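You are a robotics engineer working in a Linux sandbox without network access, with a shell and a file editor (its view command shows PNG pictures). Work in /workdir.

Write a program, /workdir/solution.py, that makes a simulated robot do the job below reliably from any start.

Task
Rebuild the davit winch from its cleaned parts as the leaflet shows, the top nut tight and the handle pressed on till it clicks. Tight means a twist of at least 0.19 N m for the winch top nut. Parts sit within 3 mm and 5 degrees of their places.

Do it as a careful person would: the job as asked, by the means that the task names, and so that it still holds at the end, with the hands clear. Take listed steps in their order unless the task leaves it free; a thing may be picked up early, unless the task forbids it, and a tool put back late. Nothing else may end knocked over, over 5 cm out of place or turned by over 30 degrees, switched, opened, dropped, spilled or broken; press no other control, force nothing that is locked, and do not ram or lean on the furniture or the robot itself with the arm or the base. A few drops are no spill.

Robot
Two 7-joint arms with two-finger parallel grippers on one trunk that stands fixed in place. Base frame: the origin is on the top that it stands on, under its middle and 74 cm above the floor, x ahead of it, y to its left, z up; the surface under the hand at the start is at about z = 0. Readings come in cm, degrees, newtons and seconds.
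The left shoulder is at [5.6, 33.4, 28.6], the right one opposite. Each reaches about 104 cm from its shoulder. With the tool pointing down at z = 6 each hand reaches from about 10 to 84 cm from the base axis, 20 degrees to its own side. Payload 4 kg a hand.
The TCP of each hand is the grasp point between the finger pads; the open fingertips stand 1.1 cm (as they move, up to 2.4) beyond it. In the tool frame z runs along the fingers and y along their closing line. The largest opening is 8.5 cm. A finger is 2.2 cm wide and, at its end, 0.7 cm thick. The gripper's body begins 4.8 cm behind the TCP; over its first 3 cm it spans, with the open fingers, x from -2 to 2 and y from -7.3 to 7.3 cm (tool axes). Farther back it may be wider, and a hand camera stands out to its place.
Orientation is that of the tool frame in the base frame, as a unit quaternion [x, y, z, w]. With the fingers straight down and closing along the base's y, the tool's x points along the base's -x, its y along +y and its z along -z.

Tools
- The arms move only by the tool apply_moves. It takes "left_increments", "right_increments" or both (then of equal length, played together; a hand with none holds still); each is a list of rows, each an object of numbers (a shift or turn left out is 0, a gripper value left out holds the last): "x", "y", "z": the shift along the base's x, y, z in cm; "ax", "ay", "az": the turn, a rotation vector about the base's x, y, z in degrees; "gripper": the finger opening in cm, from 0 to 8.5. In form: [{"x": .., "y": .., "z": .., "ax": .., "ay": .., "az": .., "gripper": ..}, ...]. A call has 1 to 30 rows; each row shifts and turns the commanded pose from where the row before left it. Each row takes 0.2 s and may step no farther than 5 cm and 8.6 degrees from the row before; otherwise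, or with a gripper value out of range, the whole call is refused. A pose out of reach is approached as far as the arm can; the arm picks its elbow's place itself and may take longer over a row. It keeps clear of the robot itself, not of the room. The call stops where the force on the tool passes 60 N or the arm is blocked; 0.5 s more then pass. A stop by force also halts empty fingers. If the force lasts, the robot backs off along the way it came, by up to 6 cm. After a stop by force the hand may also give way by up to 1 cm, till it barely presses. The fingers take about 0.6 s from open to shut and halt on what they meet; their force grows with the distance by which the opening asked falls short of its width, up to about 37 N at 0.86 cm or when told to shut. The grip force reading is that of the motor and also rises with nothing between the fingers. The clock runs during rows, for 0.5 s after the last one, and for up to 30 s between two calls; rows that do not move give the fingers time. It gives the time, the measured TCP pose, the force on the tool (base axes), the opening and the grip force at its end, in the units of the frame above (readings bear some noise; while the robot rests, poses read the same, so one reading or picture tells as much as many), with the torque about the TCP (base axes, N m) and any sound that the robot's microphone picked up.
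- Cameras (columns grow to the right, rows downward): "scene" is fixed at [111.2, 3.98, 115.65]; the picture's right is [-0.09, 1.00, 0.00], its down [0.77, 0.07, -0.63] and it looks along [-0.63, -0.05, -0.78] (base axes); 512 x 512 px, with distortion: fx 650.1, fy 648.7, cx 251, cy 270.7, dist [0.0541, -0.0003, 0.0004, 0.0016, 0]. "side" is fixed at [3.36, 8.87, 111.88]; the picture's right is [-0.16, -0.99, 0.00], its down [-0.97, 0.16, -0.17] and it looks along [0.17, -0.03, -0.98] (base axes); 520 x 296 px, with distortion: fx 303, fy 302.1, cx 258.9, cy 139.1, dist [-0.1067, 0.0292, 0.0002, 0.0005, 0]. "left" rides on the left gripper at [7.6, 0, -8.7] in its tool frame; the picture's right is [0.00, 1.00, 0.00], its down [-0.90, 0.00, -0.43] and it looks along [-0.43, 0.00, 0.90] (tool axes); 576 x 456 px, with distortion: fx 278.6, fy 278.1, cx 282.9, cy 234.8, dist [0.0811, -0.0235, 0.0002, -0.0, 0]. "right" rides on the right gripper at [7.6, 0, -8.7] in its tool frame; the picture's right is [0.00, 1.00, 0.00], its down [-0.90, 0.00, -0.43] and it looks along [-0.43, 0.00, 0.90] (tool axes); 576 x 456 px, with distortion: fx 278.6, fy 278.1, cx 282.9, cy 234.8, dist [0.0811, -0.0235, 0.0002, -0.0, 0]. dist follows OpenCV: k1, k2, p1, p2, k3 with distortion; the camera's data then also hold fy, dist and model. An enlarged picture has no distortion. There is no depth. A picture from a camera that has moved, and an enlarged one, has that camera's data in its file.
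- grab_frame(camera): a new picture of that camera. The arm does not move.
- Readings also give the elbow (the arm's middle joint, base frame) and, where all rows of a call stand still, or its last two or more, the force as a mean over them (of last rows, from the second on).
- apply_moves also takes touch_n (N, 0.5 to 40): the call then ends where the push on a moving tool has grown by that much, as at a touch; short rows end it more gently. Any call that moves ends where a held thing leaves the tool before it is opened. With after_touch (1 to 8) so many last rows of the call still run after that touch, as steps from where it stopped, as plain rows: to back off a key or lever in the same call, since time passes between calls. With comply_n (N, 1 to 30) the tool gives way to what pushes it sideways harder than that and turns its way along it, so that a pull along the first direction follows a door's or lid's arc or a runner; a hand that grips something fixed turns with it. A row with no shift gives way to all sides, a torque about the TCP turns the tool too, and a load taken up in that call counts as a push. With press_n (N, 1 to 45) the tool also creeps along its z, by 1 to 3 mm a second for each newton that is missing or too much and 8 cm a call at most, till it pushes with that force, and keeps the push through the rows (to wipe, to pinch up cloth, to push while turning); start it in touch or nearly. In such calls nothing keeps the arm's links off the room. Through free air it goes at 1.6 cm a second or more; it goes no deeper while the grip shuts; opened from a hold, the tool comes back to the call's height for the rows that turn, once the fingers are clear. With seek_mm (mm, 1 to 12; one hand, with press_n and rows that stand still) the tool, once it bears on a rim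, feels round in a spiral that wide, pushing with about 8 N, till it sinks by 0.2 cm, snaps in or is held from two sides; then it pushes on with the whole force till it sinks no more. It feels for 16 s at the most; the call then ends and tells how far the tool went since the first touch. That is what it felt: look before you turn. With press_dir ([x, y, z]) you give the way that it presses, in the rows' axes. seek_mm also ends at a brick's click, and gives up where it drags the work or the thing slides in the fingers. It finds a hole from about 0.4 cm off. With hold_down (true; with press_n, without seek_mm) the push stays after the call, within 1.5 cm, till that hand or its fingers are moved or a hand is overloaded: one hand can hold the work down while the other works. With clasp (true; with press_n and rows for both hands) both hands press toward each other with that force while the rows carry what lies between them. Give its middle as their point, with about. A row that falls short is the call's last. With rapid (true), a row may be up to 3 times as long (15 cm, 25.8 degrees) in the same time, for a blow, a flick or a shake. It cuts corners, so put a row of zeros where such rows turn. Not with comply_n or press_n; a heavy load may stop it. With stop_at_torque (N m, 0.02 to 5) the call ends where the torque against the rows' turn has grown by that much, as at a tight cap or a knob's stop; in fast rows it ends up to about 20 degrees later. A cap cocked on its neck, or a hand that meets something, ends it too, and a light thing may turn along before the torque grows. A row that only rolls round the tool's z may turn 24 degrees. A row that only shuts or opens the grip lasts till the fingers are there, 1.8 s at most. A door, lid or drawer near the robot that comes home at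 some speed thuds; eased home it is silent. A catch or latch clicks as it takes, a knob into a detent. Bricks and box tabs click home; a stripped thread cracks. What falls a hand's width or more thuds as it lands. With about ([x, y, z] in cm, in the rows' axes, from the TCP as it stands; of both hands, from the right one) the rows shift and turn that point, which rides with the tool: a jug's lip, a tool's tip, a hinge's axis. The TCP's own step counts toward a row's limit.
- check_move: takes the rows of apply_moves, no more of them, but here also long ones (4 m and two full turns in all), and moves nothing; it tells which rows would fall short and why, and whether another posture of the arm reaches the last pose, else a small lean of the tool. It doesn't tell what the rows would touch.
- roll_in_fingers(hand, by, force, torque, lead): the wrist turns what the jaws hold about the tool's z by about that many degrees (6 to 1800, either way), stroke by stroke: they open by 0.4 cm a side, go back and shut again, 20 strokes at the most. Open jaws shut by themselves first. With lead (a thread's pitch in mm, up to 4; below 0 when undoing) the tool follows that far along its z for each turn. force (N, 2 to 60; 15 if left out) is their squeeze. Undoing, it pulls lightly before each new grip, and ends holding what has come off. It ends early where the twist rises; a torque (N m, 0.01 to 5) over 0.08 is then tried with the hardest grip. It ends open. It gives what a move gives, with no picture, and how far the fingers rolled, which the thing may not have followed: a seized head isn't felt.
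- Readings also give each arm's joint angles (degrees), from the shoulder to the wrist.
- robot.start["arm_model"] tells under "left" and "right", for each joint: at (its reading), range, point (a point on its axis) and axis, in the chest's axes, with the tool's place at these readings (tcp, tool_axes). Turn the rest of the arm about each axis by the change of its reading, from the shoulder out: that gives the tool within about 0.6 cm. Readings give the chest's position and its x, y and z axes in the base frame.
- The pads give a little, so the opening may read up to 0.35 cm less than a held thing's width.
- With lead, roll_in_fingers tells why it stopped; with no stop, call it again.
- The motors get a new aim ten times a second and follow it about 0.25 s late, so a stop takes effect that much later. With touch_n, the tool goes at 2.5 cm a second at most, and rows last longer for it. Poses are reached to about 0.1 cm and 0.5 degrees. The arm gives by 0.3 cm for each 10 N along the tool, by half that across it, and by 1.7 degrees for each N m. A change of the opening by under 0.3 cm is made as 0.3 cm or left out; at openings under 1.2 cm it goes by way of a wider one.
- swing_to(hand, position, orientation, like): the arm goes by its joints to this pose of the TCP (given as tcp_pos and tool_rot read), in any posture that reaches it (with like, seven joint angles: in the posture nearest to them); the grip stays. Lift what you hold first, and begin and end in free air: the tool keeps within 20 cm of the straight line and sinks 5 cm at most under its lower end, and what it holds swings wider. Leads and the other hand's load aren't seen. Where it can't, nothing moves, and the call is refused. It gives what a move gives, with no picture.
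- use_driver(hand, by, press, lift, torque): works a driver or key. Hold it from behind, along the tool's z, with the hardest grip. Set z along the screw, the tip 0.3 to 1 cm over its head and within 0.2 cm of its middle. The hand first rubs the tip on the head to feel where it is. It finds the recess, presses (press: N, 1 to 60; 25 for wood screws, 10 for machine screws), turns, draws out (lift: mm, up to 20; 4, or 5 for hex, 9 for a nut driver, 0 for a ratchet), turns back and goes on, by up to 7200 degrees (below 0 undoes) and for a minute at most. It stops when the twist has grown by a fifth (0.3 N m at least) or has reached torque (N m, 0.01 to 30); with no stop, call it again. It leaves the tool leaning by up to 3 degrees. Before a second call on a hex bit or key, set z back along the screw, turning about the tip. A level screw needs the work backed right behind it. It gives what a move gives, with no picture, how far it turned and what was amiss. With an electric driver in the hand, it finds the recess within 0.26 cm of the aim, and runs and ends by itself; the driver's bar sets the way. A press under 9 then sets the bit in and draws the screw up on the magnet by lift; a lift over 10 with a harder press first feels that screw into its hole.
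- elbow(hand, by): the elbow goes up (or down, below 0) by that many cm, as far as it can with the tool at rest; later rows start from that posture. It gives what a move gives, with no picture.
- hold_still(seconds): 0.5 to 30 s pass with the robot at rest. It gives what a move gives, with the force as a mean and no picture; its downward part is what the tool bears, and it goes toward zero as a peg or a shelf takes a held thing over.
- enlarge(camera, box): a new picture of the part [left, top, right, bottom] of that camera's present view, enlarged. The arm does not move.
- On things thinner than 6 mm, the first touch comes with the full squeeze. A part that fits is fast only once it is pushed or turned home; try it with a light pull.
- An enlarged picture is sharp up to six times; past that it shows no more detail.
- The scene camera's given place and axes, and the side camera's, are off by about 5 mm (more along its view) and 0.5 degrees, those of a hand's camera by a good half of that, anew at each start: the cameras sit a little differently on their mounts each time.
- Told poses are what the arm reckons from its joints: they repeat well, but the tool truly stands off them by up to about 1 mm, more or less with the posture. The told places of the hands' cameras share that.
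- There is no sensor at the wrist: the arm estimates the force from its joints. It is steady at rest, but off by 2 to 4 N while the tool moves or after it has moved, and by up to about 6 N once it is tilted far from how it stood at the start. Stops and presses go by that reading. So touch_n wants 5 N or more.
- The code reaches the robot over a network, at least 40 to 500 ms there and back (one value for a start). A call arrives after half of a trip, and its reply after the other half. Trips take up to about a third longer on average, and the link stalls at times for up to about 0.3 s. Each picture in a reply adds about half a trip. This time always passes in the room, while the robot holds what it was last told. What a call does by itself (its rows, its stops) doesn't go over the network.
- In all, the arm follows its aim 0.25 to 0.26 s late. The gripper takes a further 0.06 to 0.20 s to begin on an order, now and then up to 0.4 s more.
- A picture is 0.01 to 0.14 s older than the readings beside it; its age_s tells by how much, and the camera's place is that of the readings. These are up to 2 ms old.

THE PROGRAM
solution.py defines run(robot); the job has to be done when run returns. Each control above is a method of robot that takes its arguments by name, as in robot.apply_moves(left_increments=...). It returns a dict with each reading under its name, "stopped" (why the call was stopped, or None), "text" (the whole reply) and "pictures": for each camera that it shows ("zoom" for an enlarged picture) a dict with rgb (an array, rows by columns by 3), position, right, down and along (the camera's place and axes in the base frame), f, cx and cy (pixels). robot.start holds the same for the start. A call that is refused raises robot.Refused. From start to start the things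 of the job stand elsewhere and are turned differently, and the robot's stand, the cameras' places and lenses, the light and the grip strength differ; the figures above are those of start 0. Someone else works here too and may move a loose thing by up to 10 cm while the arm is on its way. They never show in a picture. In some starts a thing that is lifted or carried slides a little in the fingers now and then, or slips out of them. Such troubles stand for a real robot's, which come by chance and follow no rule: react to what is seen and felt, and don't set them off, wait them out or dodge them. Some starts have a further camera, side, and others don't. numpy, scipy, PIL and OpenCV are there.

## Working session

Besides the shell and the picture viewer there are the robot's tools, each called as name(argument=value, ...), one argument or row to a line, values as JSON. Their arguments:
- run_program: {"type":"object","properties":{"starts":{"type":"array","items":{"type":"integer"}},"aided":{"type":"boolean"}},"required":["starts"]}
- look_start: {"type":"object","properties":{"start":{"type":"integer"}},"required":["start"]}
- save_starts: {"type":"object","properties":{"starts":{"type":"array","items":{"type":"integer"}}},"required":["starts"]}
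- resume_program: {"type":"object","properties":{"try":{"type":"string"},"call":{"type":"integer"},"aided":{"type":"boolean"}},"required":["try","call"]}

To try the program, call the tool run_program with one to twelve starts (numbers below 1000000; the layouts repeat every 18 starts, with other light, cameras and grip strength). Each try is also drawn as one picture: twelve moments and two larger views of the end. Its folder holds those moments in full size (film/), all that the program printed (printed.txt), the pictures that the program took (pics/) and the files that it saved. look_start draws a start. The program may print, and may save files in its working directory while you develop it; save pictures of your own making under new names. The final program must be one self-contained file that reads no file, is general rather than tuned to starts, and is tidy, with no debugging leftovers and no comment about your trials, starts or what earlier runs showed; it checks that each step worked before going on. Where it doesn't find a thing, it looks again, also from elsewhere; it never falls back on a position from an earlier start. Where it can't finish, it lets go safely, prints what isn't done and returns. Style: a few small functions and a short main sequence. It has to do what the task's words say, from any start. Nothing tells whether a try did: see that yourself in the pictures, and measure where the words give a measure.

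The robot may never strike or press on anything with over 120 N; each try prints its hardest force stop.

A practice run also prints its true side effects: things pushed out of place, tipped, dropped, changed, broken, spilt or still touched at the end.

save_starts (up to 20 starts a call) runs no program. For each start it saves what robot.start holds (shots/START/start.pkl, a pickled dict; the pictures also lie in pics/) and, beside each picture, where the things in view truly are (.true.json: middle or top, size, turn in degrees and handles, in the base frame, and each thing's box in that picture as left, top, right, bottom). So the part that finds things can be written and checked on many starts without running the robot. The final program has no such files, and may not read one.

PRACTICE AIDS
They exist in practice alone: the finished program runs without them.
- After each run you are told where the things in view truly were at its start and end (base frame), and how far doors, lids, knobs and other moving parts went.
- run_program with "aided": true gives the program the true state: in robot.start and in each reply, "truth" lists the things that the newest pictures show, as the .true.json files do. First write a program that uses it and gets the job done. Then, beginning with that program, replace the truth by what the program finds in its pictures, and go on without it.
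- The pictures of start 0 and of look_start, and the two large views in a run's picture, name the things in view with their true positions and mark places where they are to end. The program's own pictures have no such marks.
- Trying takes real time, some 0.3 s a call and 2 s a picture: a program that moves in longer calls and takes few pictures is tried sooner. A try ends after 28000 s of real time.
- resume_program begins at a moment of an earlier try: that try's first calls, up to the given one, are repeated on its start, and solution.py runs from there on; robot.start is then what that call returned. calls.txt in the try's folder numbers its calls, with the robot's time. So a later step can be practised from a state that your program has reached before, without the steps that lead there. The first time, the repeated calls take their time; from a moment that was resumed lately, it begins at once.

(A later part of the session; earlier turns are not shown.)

```bash
cd /workdir && wc -l src/*.py && cat src/10_poses.py src/40_arms.py
```

```text
   90 src/10_poses.py
  180 src/20_shapes.py
   76 src/25_kinds.py
  207 src/30_views.py
  221 src/40_arms.py
   64 src/45_bench.py
  191 src/48_find.py
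  202 src/50_plan.py
  219 src/60_handling.py
 1450 total
"""Rebuild the davit winch in the order of its leaflet.

Every part is found and measured by fitting its edges to pictures of the hand
cameras, which are first calibrated on the pedestal. Lengths are in cm, angles in
degrees and poses are 4 x 4 matrices. A part's origin is the foot of its bore.
"""
from contextlib import suppress
from dataclasses import dataclass, replace
from functools import cached_property
from itertools import product
from operator import itemgetter

import cv2
import numpy as np
from numpy.linalg import inv, norm
from scipy.optimize import least_squares
from scipy.spatial import cKDTree
from scipy.spatial.transform import Rotation


class Trouble(Exception):
    """A step did not work out."""


class Lost(Trouble):
    """A part has left the fingers."""


# ---------------------------------------------------------------- poses

def shift(x=0.0, y=0.0, z=0.0):
    pose = np.eye(4)
    pose[:3, 3] = x, y, z
    return pose


def turn(x=0.0, y=0.0, z=0.0):
    """The turn by a rotation vector."""
    pose = np.eye(4)
    pose[:3, :3] = cv2.Rodrigues(np.radians([x, y, z]))[0]
    return pose


def apply(pose, points):
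    return np.asarray(points, float) @ pose[:3, :3].T + pose[:3, 3]


def length(vectors):
    return np.sqrt(np.einsum("...i,...i", vectors, vectors))


def difference(start, end):
    """The shift and the rotation vector that lead from one pose to another."""
    spin = Rotation.from_matrix(end[:3, :3] @ start[:3, :3].T).as_rotvec(degrees=True)
    return np.r_[end[:3, 3] - start[:3, 3], spin]


def nudge(pose, step):
    """The pose after a shift and a turn about its own origin, both in base axes."""
    moved = turn(*step[3:]) @ pose
    moved[:3, 3] = pose[:3, 3] + step[:3]
    return moved


def at_height(pose, z):
    return shift(z=z - pose[2, 3]) @ pose


def lean_of(pose):
    return np.degrees(np.arccos(np.clip(pose[2, 2], -1, 1)))


def yaw_of(pose):
    return np.degrees(np.arctan2(-pose[0, 1], pose[1, 1]))


def wrap(angle):
    return (angle + 180) % 360 - 180


def tightness(room, ample):
    """A cost that rises from 0 where the room is ample to 1 where there is none."""
    return np.maximum(0, 1 - room / ample) ** 2


def pointing(yaw, tilt):
    """The tool pointing down, its body tilted toward yaw with the camera uppermost."""
    return turn(z=yaw) @ turn(y=tilt + 180)


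# ---------------------------------------------------------------- arms

CAMERA = np.array([7.6, 0, -8.7])
CAMERA_AXES = np.array([[0, 1, 0], [-0.903, 0, -0.43], [-0.43, 0, 0.903]])
CARRY, CARRY_OVER_HANDLE = 22.0, 29.0


@dataclass
class Load:
    """A part in the hand: its pose there, its width between the pads, and the tool's pose when it was taken."""
    part: Part
    pose: np.ndarray
    width: float
    origin: np.ndarray


class Arm:
    """One arm with its gripper and camera."""

    def __init__(self, robot, name):
        self.robot, self.name, self.side = robot, name, 1 if name == "left" else -1
        model = robot.start["arm_model"][name]
        joints = np.array(model["point"]) + robot.start["chest position"]
        self.shoulder = np.r_[joints[0, :2], joints[1, 2]]
        self.links = norm(joints[3] - joints[1]), norm(joints[5] - joints[3])
        self.wrist = norm(np.subtract(model["tcp"], model["point"][5]))
        self.lens = robot.start["pictures"][name]
        self.mount, self.aim, self.load, self.clicked, self.carry = np.eye(4), np.eye(4), None, False, CARRY
        self.open_air = np.array([35, 16 * self.side, 50])
        self.read(robot.start)

    def read(self, reply):
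        self.reply = reply
        self.pose = shift(*reply[self.name + "_tcp_pos"])
        self.pose[:3, :3] = Rotation.from_quat(reply[self.name + "_tool_rot"]).as_matrix()
        self.opening = reply[self.name + "_opening"]
        self.force = np.array(reply[self.name + "_contact_force"])
        self.joints = np.array(reply[self.name + "_joint angles"])

    def clearance(self, tool, elbows):
        """For each elbow place, how far the arm stays from the leaning trunk and from the arms' columns."""
        wrist, columns = apply(tool, (0, 0, -self.wrist)), self.shoulder[:2] * [(1, 1), (1, -1)]
        limbs = np.concatenate([np.linspace(elbows, wrist, 5), np.linspace(wrist, [apply(tool, (0, 0, -12))] * len(elbows), 4)])
        trunk = np.hypot(limbs[..., 0] + 0.27 * (limbs[..., 2] - 6), limbs[..., 1]) - 7
        hand = norm(apply(tool, HAND_CORNERS)[:, None, :2] - columns, axis=2).min() - 5.5
        return np.minimum(2 * trunk, norm(limbs[..., :2] - columns[1], axis=2) - 9.5).min(0).clip(None, hand)

    def posture(self, *tools):
        """The strain of the easiest elbow place for all these tool poses, and the first one's joints."""
        upper, fore = self.links
        swivels = np.radians(np.arange(-60, 61, 15))[:, None]
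        strain, sets = abs(swivels[:, 0]) * 0.5, []
        for tool in tools:
            span = tool[:3, 3] - self.wrist * tool[:3, 2] - self.shoulder
            length = norm(span)
            if not upper - fore < length < upper + fore:
                return np.inf, None
            bend = np.degrees(np.arccos((length ** 2 - upper ** 2 - fore ** 2) / (2 * upper * fore)))
            rise = np.arccos((upper ** 2 + length ** 2 - fore ** 2) / (2 * upper * length))
            ahead = span / length
            up = np.array([0, 0, 1]) - ahead[2] * ahead + (1e-6, 0, 0)
            out = (np.cos(swivels) * up + np.sin(swivels) * np.cross(up, ahead)) / norm(up)
            axis, bone = np.cross(out, ahead), np.cos(rise) * ahead + np.sin(rise) * out
            frame = np.stack([np.cross(axis, bone), axis, bone], axis=2)
            hand = (frame @ turn(y=bend)[:3, :3]).transpose(0, 2, 1) @ (tool @ turn(z=180))[:3, :3]
            joints = np.c_[euler(frame, 2, 90), np.full(len(frame), bend), euler(hand, 0, 125)]
            joints *= (-self.side, 1, self.side, 1, self.side, 1, self.side)
            room = np.array([175, 126, 175, 145, 175, 117, 175]) - abs(joints)
            room[:, 3] = 2 * np.minimum(room[:, 3], bend - 15)
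            upright = 180 - self.side * (self.wound_yaw(tool, joints[:, 6]) - self.bearing(self.turning_place(tool)))
            jump, gap = abs(joints - sets[0]).max(1) if sets else 0, self.clearance(tool, self.shoulder + upper * bone)
            strain = strain + 2 * tightness(room, 30).sum(1) + tightness(abs(joints[:, 5]), 35) + 5 * tightness(gap, 5)
            strain[(room.min(1) < 4) | (jump > 150) | (abs(upright) > 185) | (gap < 0)] = np.inf
            sets.append(joints)
        return strain.min(), sets[0][strain.argmin()]

    def rows(self, poses, step, angle=8.4):
        rows, start = [], self.pose
        for pose in poses:
            way = difference(start, pose)
            count = int(max(norm(way[:3]) / step, norm(way[3:]) / angle)) + 1
            rows += [dict(zip(("x", "y", "z", "ax", "ay", "az"), (way / count).tolist()))] * count
            start = pose
        return rows

    def play(self, rows, **options):
        self.read(self.robot.apply_moves(**{self.name + "_increments": rows}, **options))
        log('    play', self.name, len(rows), options, self.reply['t'], self.pose[:3, 3], self.force, self.opening, self.reply['stopped'], self.reply.get('heard', ''))  # DEV
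        self.clicked |= any(sound in self.reply.get("heard", "") for sound in ("snap", "click"))
        if self.load and (self.opening < 0.5 or "left the tool" in (self.reply["stopped"] or "")):
            raise Lost(f"the {self.load.part.kind.name} is not in the fingers")

    def move(self, *poses, step=4.5, **options):
        """Go straight through the poses; tell whether the last one was reached."""
        rows = self.rows(poses, step)
        for first in range(0, len(rows), 30):
            self.play(rows[first:first + 30], **options)
            if self.reply["stopped"]:
                return False
            if "out of reach" in self.reply["text"]:
                break
        miss = difference(self.pose, poses[-1])
        return norm(miss[:3]) < 0.7 and norm(miss[3:]) < 2.5

    def settle(self, pose):
        """Go to a pose close by as exactly as the arm can."""
        for _ in range(4):
            self.move(pose, step=1.5)
            miss = difference(self.pose, pose)
            if norm(miss[:2]) < 0.05 and norm(miss[3:]) < 0.5:
                break

    def grip(self, opening):
        self.play([{"gripper": min(float(opening), 8.5)}])

    def raised(self, tool, more=0):
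        """The pose lifted until the hand and its load clear all that stands on the tray."""
        hanging = self.load.pose[2, 3] if self.load else 0
        return at_height(tool, max(tool[2, 3], self.carry + more + max(0, hanging - 3)))

    def rise(self, more=0):
        if self.raised(self.pose, more)[2, 3] > self.pose[2, 3] + 1:
            self.move(self.raised(self.pose, more))

    def bearing(self, point):
        return np.degrees(np.arctan2(*(point - self.shoulder)[1::-1]))

    def wound_yaw(self, tool, last_joint):
        """The tool's yaw, counted in the turn that this angle of the last joint stands for."""
        rough = self.bearing(apply(tool, (0, 0, -self.wrist))) + self.side * (180 - last_joint)
        return rough + wrap(yaw_of(tool) - rough)

    def turning_place(self, tool):
        """The point in the open that is nearest to this pose."""
        return self.open_air + np.clip(self.raised(tool)[:3, 3] - self.open_air, (-9, -28, -28), (9, 28, 0))

    def route(self, goal, joints):
        """Poses from here to the goal: up, across and down. Long turns are made upright, in the open."""
        yaws = self.wound_yaw(self.pose, self.joints[6]), self.wound_yaw(goal, joints[6])
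        start, end = self.raised(self.pose), self.raised(goal)
        if norm(difference(self.pose, goal)[[0, 1, 3, 4, 5]] * (10, 10, 1, 1, 1)) < 25:
            return [at_height(self.pose, max(self.pose[2, 3], goal[2, 3])), goal]
        if abs(yaws[1] - yaws[0]) < 50:
            return [start, end, goal]
        places = self.turning_place(start), self.turning_place(end)
        turning = np.linspace(*np.c_[places, yaws], int(abs(yaws[1] - yaws[0]) / 40) + 2)
        return [start, *[shift(x, y, z) @ pointing(yaw, 0) for x, y, z, yaw in turning], end, goal]

    def swing(self, goal, joints):
        """Go by the joints to a pose in free air; tell whether the arm found a way."""
        try:
            self.read(self.robot.swing_to(hand=self.name, position=goal[:3, 3].tolist(), like=joints.tolist(),
                                          orientation=Rotation.from_matrix(goal[:3, :3]).as_quat().tolist()))
        except self.robot.Refused:
            return False
        return True

    def unwind(self):
        """Go out into the open, and there into an easy posture."""
        easy = shift(*self.open_air) @ pointing(150 * self.side, 0)
        self.move(shift(*self.open_air) @ pointing(yaw_of(self.pose), 0))
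        self.swing(easy, self.posture(easy)[1])
        log('UNWIND', self.name, self.joints)  # DEV

    def travel(self, goal, *onward):
        """Go to a pose above the work, in a posture from which the onward poses can be reached."""
        self.aim = (goal, *onward)[-1]
        strain, joints = self.posture(goal, *onward)
        for attempt in range(3 if strain < np.inf else 0):
            route = self.route(goal, joints)
            if self.can_follow(*route, *onward):
                if self.move(*route):
                    return
                if self.reply["stopped"]:
                    break
            log('SWING', self.name, attempt, goal[:3, 3], self.joints, joints, self.robot.last['text'][:200])  # DEV
            self.rise(6)
            if attempt < 2 and not self.swing(self.raised(goal, 6), joints) and attempt == 0:
                self.unwind()
        raise Trouble("the arm does not get there")

    def park(self):
        spot = shift(20, 78 * self.side, 36) @ pointing(180 * self.side, 0)
        if norm(difference(self.pose, spot)) > 5:
            self.travel(spot)

    def can_follow(self, *poses):
        try:
            return "fall short" not in self.robot.check_move(**{self.name + "_increments": self.rows(poses, 999, 999)})["text"]
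        except self.robot.Refused:
            return False

    def rest(self):
        self.read(self.robot.hold_still(seconds=0.5))

    def look(self, point, width):
        """An enlarged picture of about that width around the point."""
        x, y, depth = CAMERA_AXES @ (apply(inv(self.pose), point) - CAMERA)
        lens, ray = self.lens, np.array([x, y]) / depth
        stretch = 1 + lens["dist"][0] * (ray @ ray) + lens["dist"][1] * (ray @ ray) ** 2
        size = np.array(lens["rgb"].shape[1::-1], float)
        half = size / 2 * np.clip(width / depth * lens["f"] / size[0], 1 / 6, 1)
        middle = np.clip(ray * stretch * lens["f"] + (lens["cx"], lens["cy"]), half, size - half)
        reply = self.robot.enlarge(camera=self.name, box=[*(middle - half).tolist(), *(middle + half).tolist()])
        return View(self, reply["pictures"]["zoom"], point)


def euler(frames, which, limit):
    """Angles about z, y and z, on the branch that keeps one of them within the limit."""
    angles = np.degrees(np.c_[np.arctan2(frames[:, 1, 2], frames[:, 0, 2]), np.arccos(frames[:, 2, 2].clip(-1, 1)),
                              np.arctan2(frames[:, 2, 1], -frames[:, 2, 0])])
    return np.where(abs(angles[:, [which]]) > limit, wrap(angles * (1, -1, 1) + (180, 0, 180)), angles)


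def viewpoint(point, distance, yaw, tilt, inward=5):
    """The tool pose that shows the point at that distance, so many degrees inward of the tool's z."""
    tool = pointing(yaw, tilt)
    ray = np.array([-np.sin(np.radians(inward)), 0, np.cos(np.radians(inward))])
    return shift(*(point - tool[:3, :3] @ (CAMERA + distance * ray))) @ tool
```

```bash
cd /workdir && cat src/50_plan.py
```

```text
# ---------------------------------------------------------------- planning

PLAY, STEEPEST, HOVER = 0.75, 63, shift(z=6)


@dataclass
class Hold:
    """A way to hold a part: one of its equal poses, the tool's pose, the width between the pads, and a cost."""
    pose: np.ndarray
    tool: np.ndarray
    width: float
    cost: float


@dataclass
class Plan:
    """Which arm is to bring a part to which pose, and whether that is its seat. With an infinite cost, there is no way."""
    cost: float = np.inf
    arm: Arm = None
    part: Part = None
    hold: Hold = None
    goal: np.ndarray = None
    direct: bool = False

    @property
    def grasp(self):
        return inv(self.hold.pose) @ self.hold.tool


def pads_at(point, width, tilt):
    """The tilted tool that has the lowest point of its pads at this point when they hold that width."""
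    return shift(*point) @ pointing(0, tilt) @ shift(1.1 * np.sign(tilt), 0, -finger_reach(width))


def firm_holds(kind, pose):
    """The ways to hold a standing part for fitting it."""
    x, y, z = kind.grip
    yaws = kind.yaws or np.arange(0, 360, kind.period if 0 < kind.period < 30 else 15)
    return [Hold(pose, pose @ shift(x, y) @ turn(z=yaw) @ pads_at((back, 0, z), kind.width, tilt), kind.width, tilt / 120 + back)
            for yaw, tilt, back in product(yaws, kind.tilts, (0, 0.3))]


def righting_holds(kind, pose, floor):
    """The ways to hold a lying part so that it can be stood up. The handle is held by its knob."""
    point, width = ((15, 0, 3.5), 2.52) if kind is HANDLE else (np.subtract(kind.grip, (0, 0, 0.15)), kind.width)
    depth = min(0.4, apply(pose, (*point[:2], kind.shape.middle[2]))[2] - floor - 0.53)
    poses = [pose] if kind is HANDLE else [pose, pose @ shift(z=kind.shape.size[2]) @ turn(x=180)]
    return [Hold(pose, pose @ shift(*point - depth * pose[2, :3]) @ turn(z=np.angle(pose[2, :2] @ (1, 1j), deg=True))
                 @ pads_at((0, 0, 0), width, 80), width, 0) for pose in poses]


def bites(tips, offsets, points):
    """How far the pads reach over the face or line that these points span, for each offset of the fingertips along x."""
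    local = apply(inv(tips), np.vstack(np.linspace(points.mean(0), points, 3)) - offsets[:, None, None] * (1, 0, 0))
    return np.minimum(1.1 - abs(local[..., 0]), -local[..., 2]).max(1)


def rough_holds(kind, pose, floor):
    """The ways to pinch a part just as it lies, good enough to carry it. One on its side is best taken square."""
    core = apply(pose, np.vstack(kind.core[0]) if kind.core else kind.shape.corners)
    widths, holds = np.array([np.ptp(core[:, :2] @ polar(1, yaw + 90)) for yaw in range(180)]), []
    for yaw in widths.argmin() + np.arange(0, 360, 15):
        width, points = widths[yaw % 180], apply(turn(z=-yaw), core)
        middle = (points.min(0) + points.max(0)) / 2
        sides = [points[side * (points - middle)[:, 1] > width / 2 - 0.05] for side in (1, -1)]
        skew = max(0, max(side[:, 0].min() for side in sides) - min(side[:, 0].max() for side in sides)) / width
        cornered = lean_of(pose) > 45 and width > widths[np.arange(yaw - 20, yaw + 21) % 180].min() + 0.12
        for tilt, depth in product((0, 12, -12, 26, -26, 38, 52), (0.45, 0.1) if skew < 0.5 else ()):
            height = max(middle[2] - depth, floor + 0.2) + 1.1 * abs(np.sin(np.radians(tilt)))
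            tips, offsets = shift(*middle[:2], height) @ pointing(0, tilt), np.arange(-3, 3, 0.05)
            bite = np.minimum(*(bites(tips, offsets, side) for side in sides))
            good = np.flatnonzero(bite > 0.2)
            for index in np.unique(np.percentile(good, (0, 25, 50, 75, 100)).astype(int)) if len(good) else []:
                tool = turn(z=yaw) @ shift(offsets[index]) @ tips @ shift(z=-finger_reach(width))
                holds.append(Hold(pose, tool, width, 5 * skew + 6 * cornered + abs(tilt) / 60 + 3 * tightness(bite[index], 1.1)))
    return holds


def placing(kind, target, grasp):
    """The tool's pose that sets a part on the target; one that is held from its side comes down on an edge."""
    tool = target @ grasp
    if 180 - lean_of(tool) < STEEPEST:
        return tool
    tool = shift(*tool[:3, 3]) @ pointing(yaw_of(tool), STEEPEST)
    return shift(z=target[2, 3] - apply(tool @ inv(grasp), kind.shape.corners)[:, 2].min()) @ tool


class Planner:
    """Works out how one part can be moved among all the other things, but for those that are taken to be gone."""

    def __init__(self, bench, part, gone=()):
        self.bench, self.part, self.kind = bench, part, part.kind
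        self.cloud, self.efforts = bench.cloud(part, *gone), {}
        step = next((step for step in STEPS[STEPS.index(bench.step):] if step.kind is part.kind), bench.step)
        self.goal = bench.base @ shift(z=step.short) @ step.seat

    def crowding(self, tool, grasp, width):
        """How near the hand comes to things while its fingers close on that width; infinite if it hits them."""
        spans = np.sort([*finger_boxes(width), *finger_boxes(width + PLAY), *HAND_BOXES], axis=2)
        fingers = np.arange(len(spans)) < len(spans) - len(HAND_BOXES)
        corners = apply(tool, [corner for span in spans for corner in product(*span)])
        heights = (corners[:, 2] - self.bench.floor(corners)).reshape(-1, 8).min(1)
        own = apply(inv(grasp), self.kind.shape.cloud)
        near = np.vstack([apply(inv(tool), self.cloud), own[abs(own[:, 1]) > width / 2 + 0.3]])
        near = near[((near > spans[..., 0].min(0) - 2) & (near < spans[..., 1].max(0) + 2)).all(1), None]
        outside = np.maximum(spans[..., 0] - near, near - spans[..., 1]).clip(0)
        gaps = np.minimum(np.sqrt((outside ** 2).sum(2).min(0, initial=99)), heights + 0.1)
        tight, close = gaps[fingers].min(), gaps[~fingers].min()
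        if tight < 0.1 or close < 0.4:
            return np.inf
        return 4 * tightness(tight, 0.6) + 3 * tightness(close, 2)

    def effort(self, arm, tool, hold):
        key = arm, *tool.round(2).ravel()
        if key not in self.efforts:
            strain = arm.posture(tool, at_height(tool, max(arm.carry, tool[2, 3] + 8)))[0]
            failures = sum(other is arm and norm(difference(tool, failed) * (5, 5, 5, 1, 1, 1)) < 20 for other, failed in self.bench.failures)
            strain += (0, 3, 6, np.inf)[min(failures, 3)]
            self.efforts[key] = strain + (strain < np.inf and self.crowding(tool, inv(hold.pose) @ hold.tool, hold.width))
        return self.efforts[key]

    def easiest(self, holds, targets):
        """The easiest plan with one of these holds that ends on one of the targets, each given with a further cost."""
        picks = [(self.effort(arm, hold.tool, hold) + hold.cost + 0.5 * (arm is not self.bench.arm)
                  + min(1, norm(difference(arm.pose, HOVER @ hold.tool)) / 30), arm, hold)
                 for arm, hold in product(self.bench.arms, holds if targets else [])]
        best = Plan()
        for (cost, arm, hold), (target, further) in product(sorted(picks, key=itemgetter(0)), targets):
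            if cost + further < best.cost:
                grasp = inv(hold.pose) @ hold.tool
                place = placing(self.kind, target, grasp)
                total = cost + further + self.effort(arm, place, hold) + abs(wrap(yaw_of(place) - yaw_of(hold.tool))) / 360
                if total < best.cost:
                    best = Plan(total, arm, self.part, hold, place @ inv(grasp))
        return best

    def to_seat(self, pose=None):
        """A plan that takes the part straight to its seat, from where it is or from that pose."""
        pose = self.part.pose if pose is None else pose
        seats = [(self.goal @ turn(z=yaw), 0) for yaw in np.arange(0, 360, self.kind.period or 15)]
        return replace(self.easiest(firm_holds(self.kind, pose) if lean_of(pose) < 45 else [], seats), direct=True)

    def to_free_place(self, holds, rest):
        """A plan that leaves the part resting in this way on a free place, from which it can be fitted once it stands."""
        shape, others, plan = self.kind.shape, cKDTree(self.cloud[:, :2]), Plan()
        spots = [self.bench.base @ shift(x, y) for x in range(-10, 13, 2) for y in range(-32, 33, 2)]
        spots.sort(key=lambda spot: 0.04 * abs(norm(spot[:3, 3] - self.part.middle) - 8)
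                   - min(6 + shape.size[0] / 2, others.query(spot[:2, 3])[0]))
        standing, detour = (rest, 1) if lean_of(rest) < 45 else (np.eye(4), 12)
        for spot in spots[:60:10]:
            places = [spot @ turn(z=yaw) for yaw in range(0, 360, 30)]
            onward = [detour + self.to_seat(place @ standing).cost for place in places[:12 if self.kind.yaws else 1]]
            plan = self.easiest(holds, [(place @ rest, cost) for place, cost in zip(places, onward * 12)
                                        if others.query(apply(place @ rest, shape.cloud)[:, :2])[0].min() > 1.2])
            if plan.arm:
                break
        return plan

    def upright(self):
        """A plan that stands a lying part up."""
        kind, pose = self.kind, self.part.pose
        if lean_of(pose) < 45:
            return Plan()
        return self.to_free_place(righting_holds(kind, pose, self.bench.floor(self.part.middle)), shift(*-kind.shape.middle[:2]))

    def aside(self):
        """A plan that carries the part to a free place just as it lies."""
        kind, pose, middle = self.kind, self.part.pose, self.part.middle
        rest = shift(*-middle[:2], -apply(pose, kind.shape.corners)[:, 2].min()) @ pose
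        return self.to_free_place(rough_holds(kind, pose, self.bench.floor(middle)), rest)


def best_plan(bench, parts, gone=()):
    """The best plan for one of these parts: straight to its seat, or else by way of a free place."""
    best, planners = Plan(), [Planner(bench, part, gone) for part in parts]
    for way, enough in (Planner.to_seat, 8), (Planner.upright, 14), (Planner.aside, np.inf):
        for planner in planners:
            plan = way(planner)
            plan.cost += 5 * (planner.part.support < SURE)
            best = min(best, plan, key=lambda plan: plan.cost)
        if best.cost < enough:
            break
    return best


def choose(bench):
    """The best plan for the next part, or else one that takes another part out of its way."""
    kind = bench.step.kind
    parts, seat = bench.loose(kind), apply(bench.base @ bench.step.seat, (0, 0, 0))
    wanted = cKDTree([seat] + [part.middle for part in parts])
    others = sorted((part for part in bench.parts if not part.seated and part.kind is not kind),
                    key=lambda part: wanted.query(part.middle)[0] - part.kind.shape.size[2])
    for count in range(min(5, len(others)) + 1):
        plan = best_plan(bench, parts, others[:count])
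        if plan.arm and count:
            plan = Planner(bench, others[count - 1]).aside()
        if plan.arm:
            return plan
    bench.parts = [part for part in bench.parts if part not in parts]
    raise Trouble(f"no {kind.name} is within reach")
```

```bash
cd /workdir && cat src/60_handling.py
```

```text
# ---------------------------------------------------------------- handling

THREAD_PITCH, NUT_TWIST = 2.0, 0.26  # mm, N m


def approach(bench):
    """Go above a part and look at it again, until the plan for it holds."""
    plan = choose(bench)
    for _ in range(5):
        log_plan(bench, plan)  # DEV
        arm, part, tool = bench.use(plan.arm), plan.part, plan.hold.tool
        arm.travel(HOVER @ tool, tool)
        arm.grip(plan.hold.width + PLAY)
        look_again(bench, arm, part)
        plan = choose(bench)
        change = difference(tool, plan.hold.tool)
        if plan.arm is arm and plan.part is part and norm(change[:3]) < 1.2 and norm(change[3:]) < 20:
            return plan
    raise Trouble(f"no steady way to the {part.kind.name} was found")


def pick_up(plan):
    """Take the part from just below the hand and lift it."""
    arm, hold, name = plan.arm, plan.hold, plan.part.kind.name
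    above = shift(*2.2 * (hold.pose[:3, 2] if lean_of(hold.pose) < 45 else np.array([0, 0, 1]))) @ hold.tool
    if abs(arm.opening - hold.width - PLAY) > 0.3:
        arm.grip(hold.width + PLAY)
    if arm.move(above, step=1, touch_n=14):
        arm.settle(above)
        arm.move(hold.tool, step=0.6, touch_n=9)
    if norm(difference(arm.pose, hold.tool)[:3]) > 0.3:
        raise Trouble(f"the fingers met something at the {name}")
    arm.load = Load(plan.part, inv(arm.pose) @ hold.pose, hold.width, arm.pose)
    arm.grip(0)
    log('  gripped', arm.opening, hold.width)  # DEV
    if arm.opening > hold.width + 0.2:
        raise Trouble(f"the {name} sits askew in the fingers")
    arm.move(above, step=1, touch_n=25)
    if arm.reply["stopped"]:
        raise Trouble(f"the {name} is stuck")
    arm.rise()


def let_go(arm):
    """Open the fingers a little and lift them off the part."""
    load, arm.load = arm.load, None
    load.part.pose = arm.pose @ load.pose
    arm.grip(load.width + PLAY)
    arm.move(shift(z=2.5) @ arm.pose, step=1)


def set_down(arm, tool):
    """Set the held part down with the tool in that pose."""
    part = arm.load.part
    arm.travel(shift(z=3) @ tool, tool)
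    arm.move(shift(z=-0.2) @ tool, step=0.5, touch_n=7)
    let_go(arm)
    if lean_of(part.pose) < 45:
        part.pose = shift(*part.pose[:2, 3], apply(part.pose, part.kind.shape.corners)[:, 2].min()) @ turn(z=yaw_of(part.pose))


def held_sighting(view, arm):
    """The held part in the picture. If it is not where it was gripped, it may have slid or swung between the pads."""
    kind, pads, found = arm.load.part.kind, shift(z=finger_reach(arm.load.width) - 0.5), []
    for drop, ahead, swing in product((0, 0.4, 0.8), (0, 0.3, -0.3), (0, 10, -10)):
        pose = shift(z=-drop) @ arm.pose @ shift(ahead) @ pads @ turn(y=swing) @ inv(pads) @ arm.load.pose
        found.append(sighting(view, kind, pose, (0.3, 0.15, 3, 5), 0.2, 0.9 if found else 1.0))
        if found[0].support > SURE:
            break
    return surest(found)


def measure_held(bench, arm):
    """Measure how the part sits in the hand. Returns how far the pedestal seems shifted from here."""
    load, part = arm.load, arm.load.part
    shape = part.kind.shape
    arm.rest()
    part.pose = arm.pose @ load.pose
    view = arm.look(apply(part.pose, (0, 0, shape.size[2] * 0.8)), 2 * shape.size[1] + 7)
    dump(bench, 'held', index=bench.parts.index(part), pose=load.pose)  # DEV
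    seen = held_sighting(view, arm)
    log_held(bench, view, part, seen)  # DEV
    if seen.support < 0.3:
        raise Trouble(f"the {part.kind.name} is not seen in the fingers")
    part.pose, load.pose = seen.pose, inv(arm.pose) @ seen.pose
    view.screens += [(other.kind.shape, other.pose) for other in bench.parts if other.seated or other is part]
    base = fit(view, PEDESTAL.shape, bench.base, (0.1, 0.02, 0.02, 0.3))
    log('  base', difference(bench.base, base), support(view, PEDESTAL.shape, base))  # DEV
    return base @ inv(bench.base)


def line_up(bench, arm, goal):
    """Bring the held part just over its pin or shaft. Returns the tool's pose for the goal."""
    top = TRAY_TOP + bench.step.top
    arm.travel(at_height(goal, top + 1.2) @ inv(arm.load.pose), goal @ inv(arm.load.pose))
    tool = measure_held(bench, arm) @ goal @ inv(arm.load.pose)
    arm.settle(shift(z=top + 0.5 - goal[2, 3]) @ tool)
    return tool


def lower(bench, arm, goal):
    """Lower the held part over its pin or shaft, until it rests at the goal."""
    arm.clicked = False
    for _ in range(4):
        tool = line_up(bench, arm, goal)
        arm.move(shift(z=-0.25) @ tool, step=0.5, touch_n=14)
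        log('  lowered', difference(tool, arm.pose), arm.force)  # DEV
        if arm.pose[2, 3] - tool[2, 3] < 0.4:
            return
    raise Trouble(f"the {arm.load.part.kind.name} does not go on")


def screw_down(arm):
    """Turn the nut down its thread until it is tight."""
    for _ in range(6):
        arm.read(arm.robot.roll_in_fingers(hand=arm.name, by=1440, lead=THREAD_PITCH, torque=NUT_TWIST))
        log('  rolled', arm.robot.n, arm.pose[:3, 3], arm.reply['fingers rolled'], arm.reply['stopped'], arm.reply.get('heard', ''))  # DEV
        if "torque" in (arm.reply["stopped"] or ""):
            return
    raise Trouble("the top nut does not get tight")


def press_home(arm, hub):
    """Press on the handle's hub with shut fingers, harder each time, until it clicks."""
    tool = shift(*apply(hub, (0, 0, 1.7 + finger_reach(0)))) @ pointing(yaw_of(arm.pose), 0)
    arm.grip(0)
    arm.settle(shift(z=1.5) @ tool)
    for limit in {"touch_n": 25}, {"touch_n": 40}, {}:
        if not arm.clicked:
            arm.move(shift(z=-4) @ tool, step=0.2, **limit)
            log('  pressed', arm.robot.n, limit, arm.pose[:3, 3] - tool[:3, 3], arm.clicked)  # DEV
    arm.move(shift(z=4) @ tool)
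    if not arm.clicked:
        raise Trouble("the handle does not click")


def check_seat(bench, arm, part, seat):
    """Look whether the part sits on its seat."""
    part.pose = seat
    arm.rest()
    look_again(bench, arm, part)
    miss, period = difference(seat, part.pose), part.kind.period
    twist = abs((miss[5] + period / 2) % period - period / 2) if period > 30 else 0
    log('RESULT', bench.robot.n, part.kind.name, miss, versus(bench, part, part.kind))  # DEV
    if norm(miss[:2]) > 0.3 or miss[2] > 0.3 or lean_of(part.pose) > 5 or twist > 4:
        raise Trouble(f"the {part.kind.name} does not sit right")
    part.pose = seat


def mount(bench, plan):
    """Fit the held part. One that slips out on the way may still have come down on its seat."""
    arm, part, seat = plan.arm, plan.part, shift(z=-bench.step.short) @ plan.goal
    try:
        lower(bench, arm, plan.goal)
        if part.kind is NUT:
            screw_down(arm)
        let_go(arm)
        arm.move(shift(z=4) @ arm.pose)
    except Lost as lost:
        log('LOST', lost, 'call', bench.robot.n, arm.pose[:3, 3])  # DEV
        let_go(arm)
        arm.travel(HOVER @ plan.goal @ plan.grasp)
    check_seat(bench, arm, part, seat)
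    if part.kind is HANDLE:
        press_home(arm, seat)
    part.seated = True


def recover(bench):
    """Free the working hand after a mishap: what it still holds goes back to where it was taken."""
    arm = bench.arm
    bench.failures.append((arm, arm.aim))
    if arm.load and norm(difference(arm.pose, arm.load.origin)[:3]) > 0.5 and arm.opening > 0.5:
        with suppress(Trouble):
            set_down(arm, arm.load.origin)
    if arm.load:
        bench.parts.remove(arm.load.part)
        let_go(arm)
    arm.rise()


def do_step(bench, step):
    """Bring a part to its seat, by way of a free place if need be."""
    bench.step, bench.failures, effort = step, [], 0
    for arm in bench.arms:
        arm.carry = CARRY_OVER_HANDLE if step.kind is HANDLE else CARRY
    for _ in range(12):
        try:
            survey(bench, [step.kind], bench.arm.pose[:3, 3], effort)
            effort = effort + 1 if bench.lacks(step.kind) else 0
            plan = approach(bench)
            pick_up(plan)
            if plan.direct:
                return mount(bench, plan)
            set_down(plan.arm, plan.goal @ plan.grasp)
        except Trouble as trouble:
            log('TROUBLE', trouble, 'call', bench.robot.n)  # DEV
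            dump(bench, 'trouble')  # DEV
            recover(bench)
    raise Trouble(f"the {step.kind.name} could not be fitted")


def run(robot):
    robot = Rec(robot)  # DEV
    bench, undone = Bench(robot), list(STEPS)
    try:
        get_bearings(bench)
        survey(bench, SMALL_KINDS + BIG_KINDS, apply(bench.base, (0, 40, 0)))
        log_survey(bench)  # DEV
        while undone:
            do_step(bench, undone[0])
            undone.pop(0)
        print("The winch is rebuilt: the top nut is tight and the handle has clicked.")
    except Trouble as trouble:
        print(f"Stopped: {trouble}. Not fitted: {', '.join(step.kind.name for step in undone)}.")
    for arm in bench.arms:
        with suppress(Trouble):
            arm.park()
```

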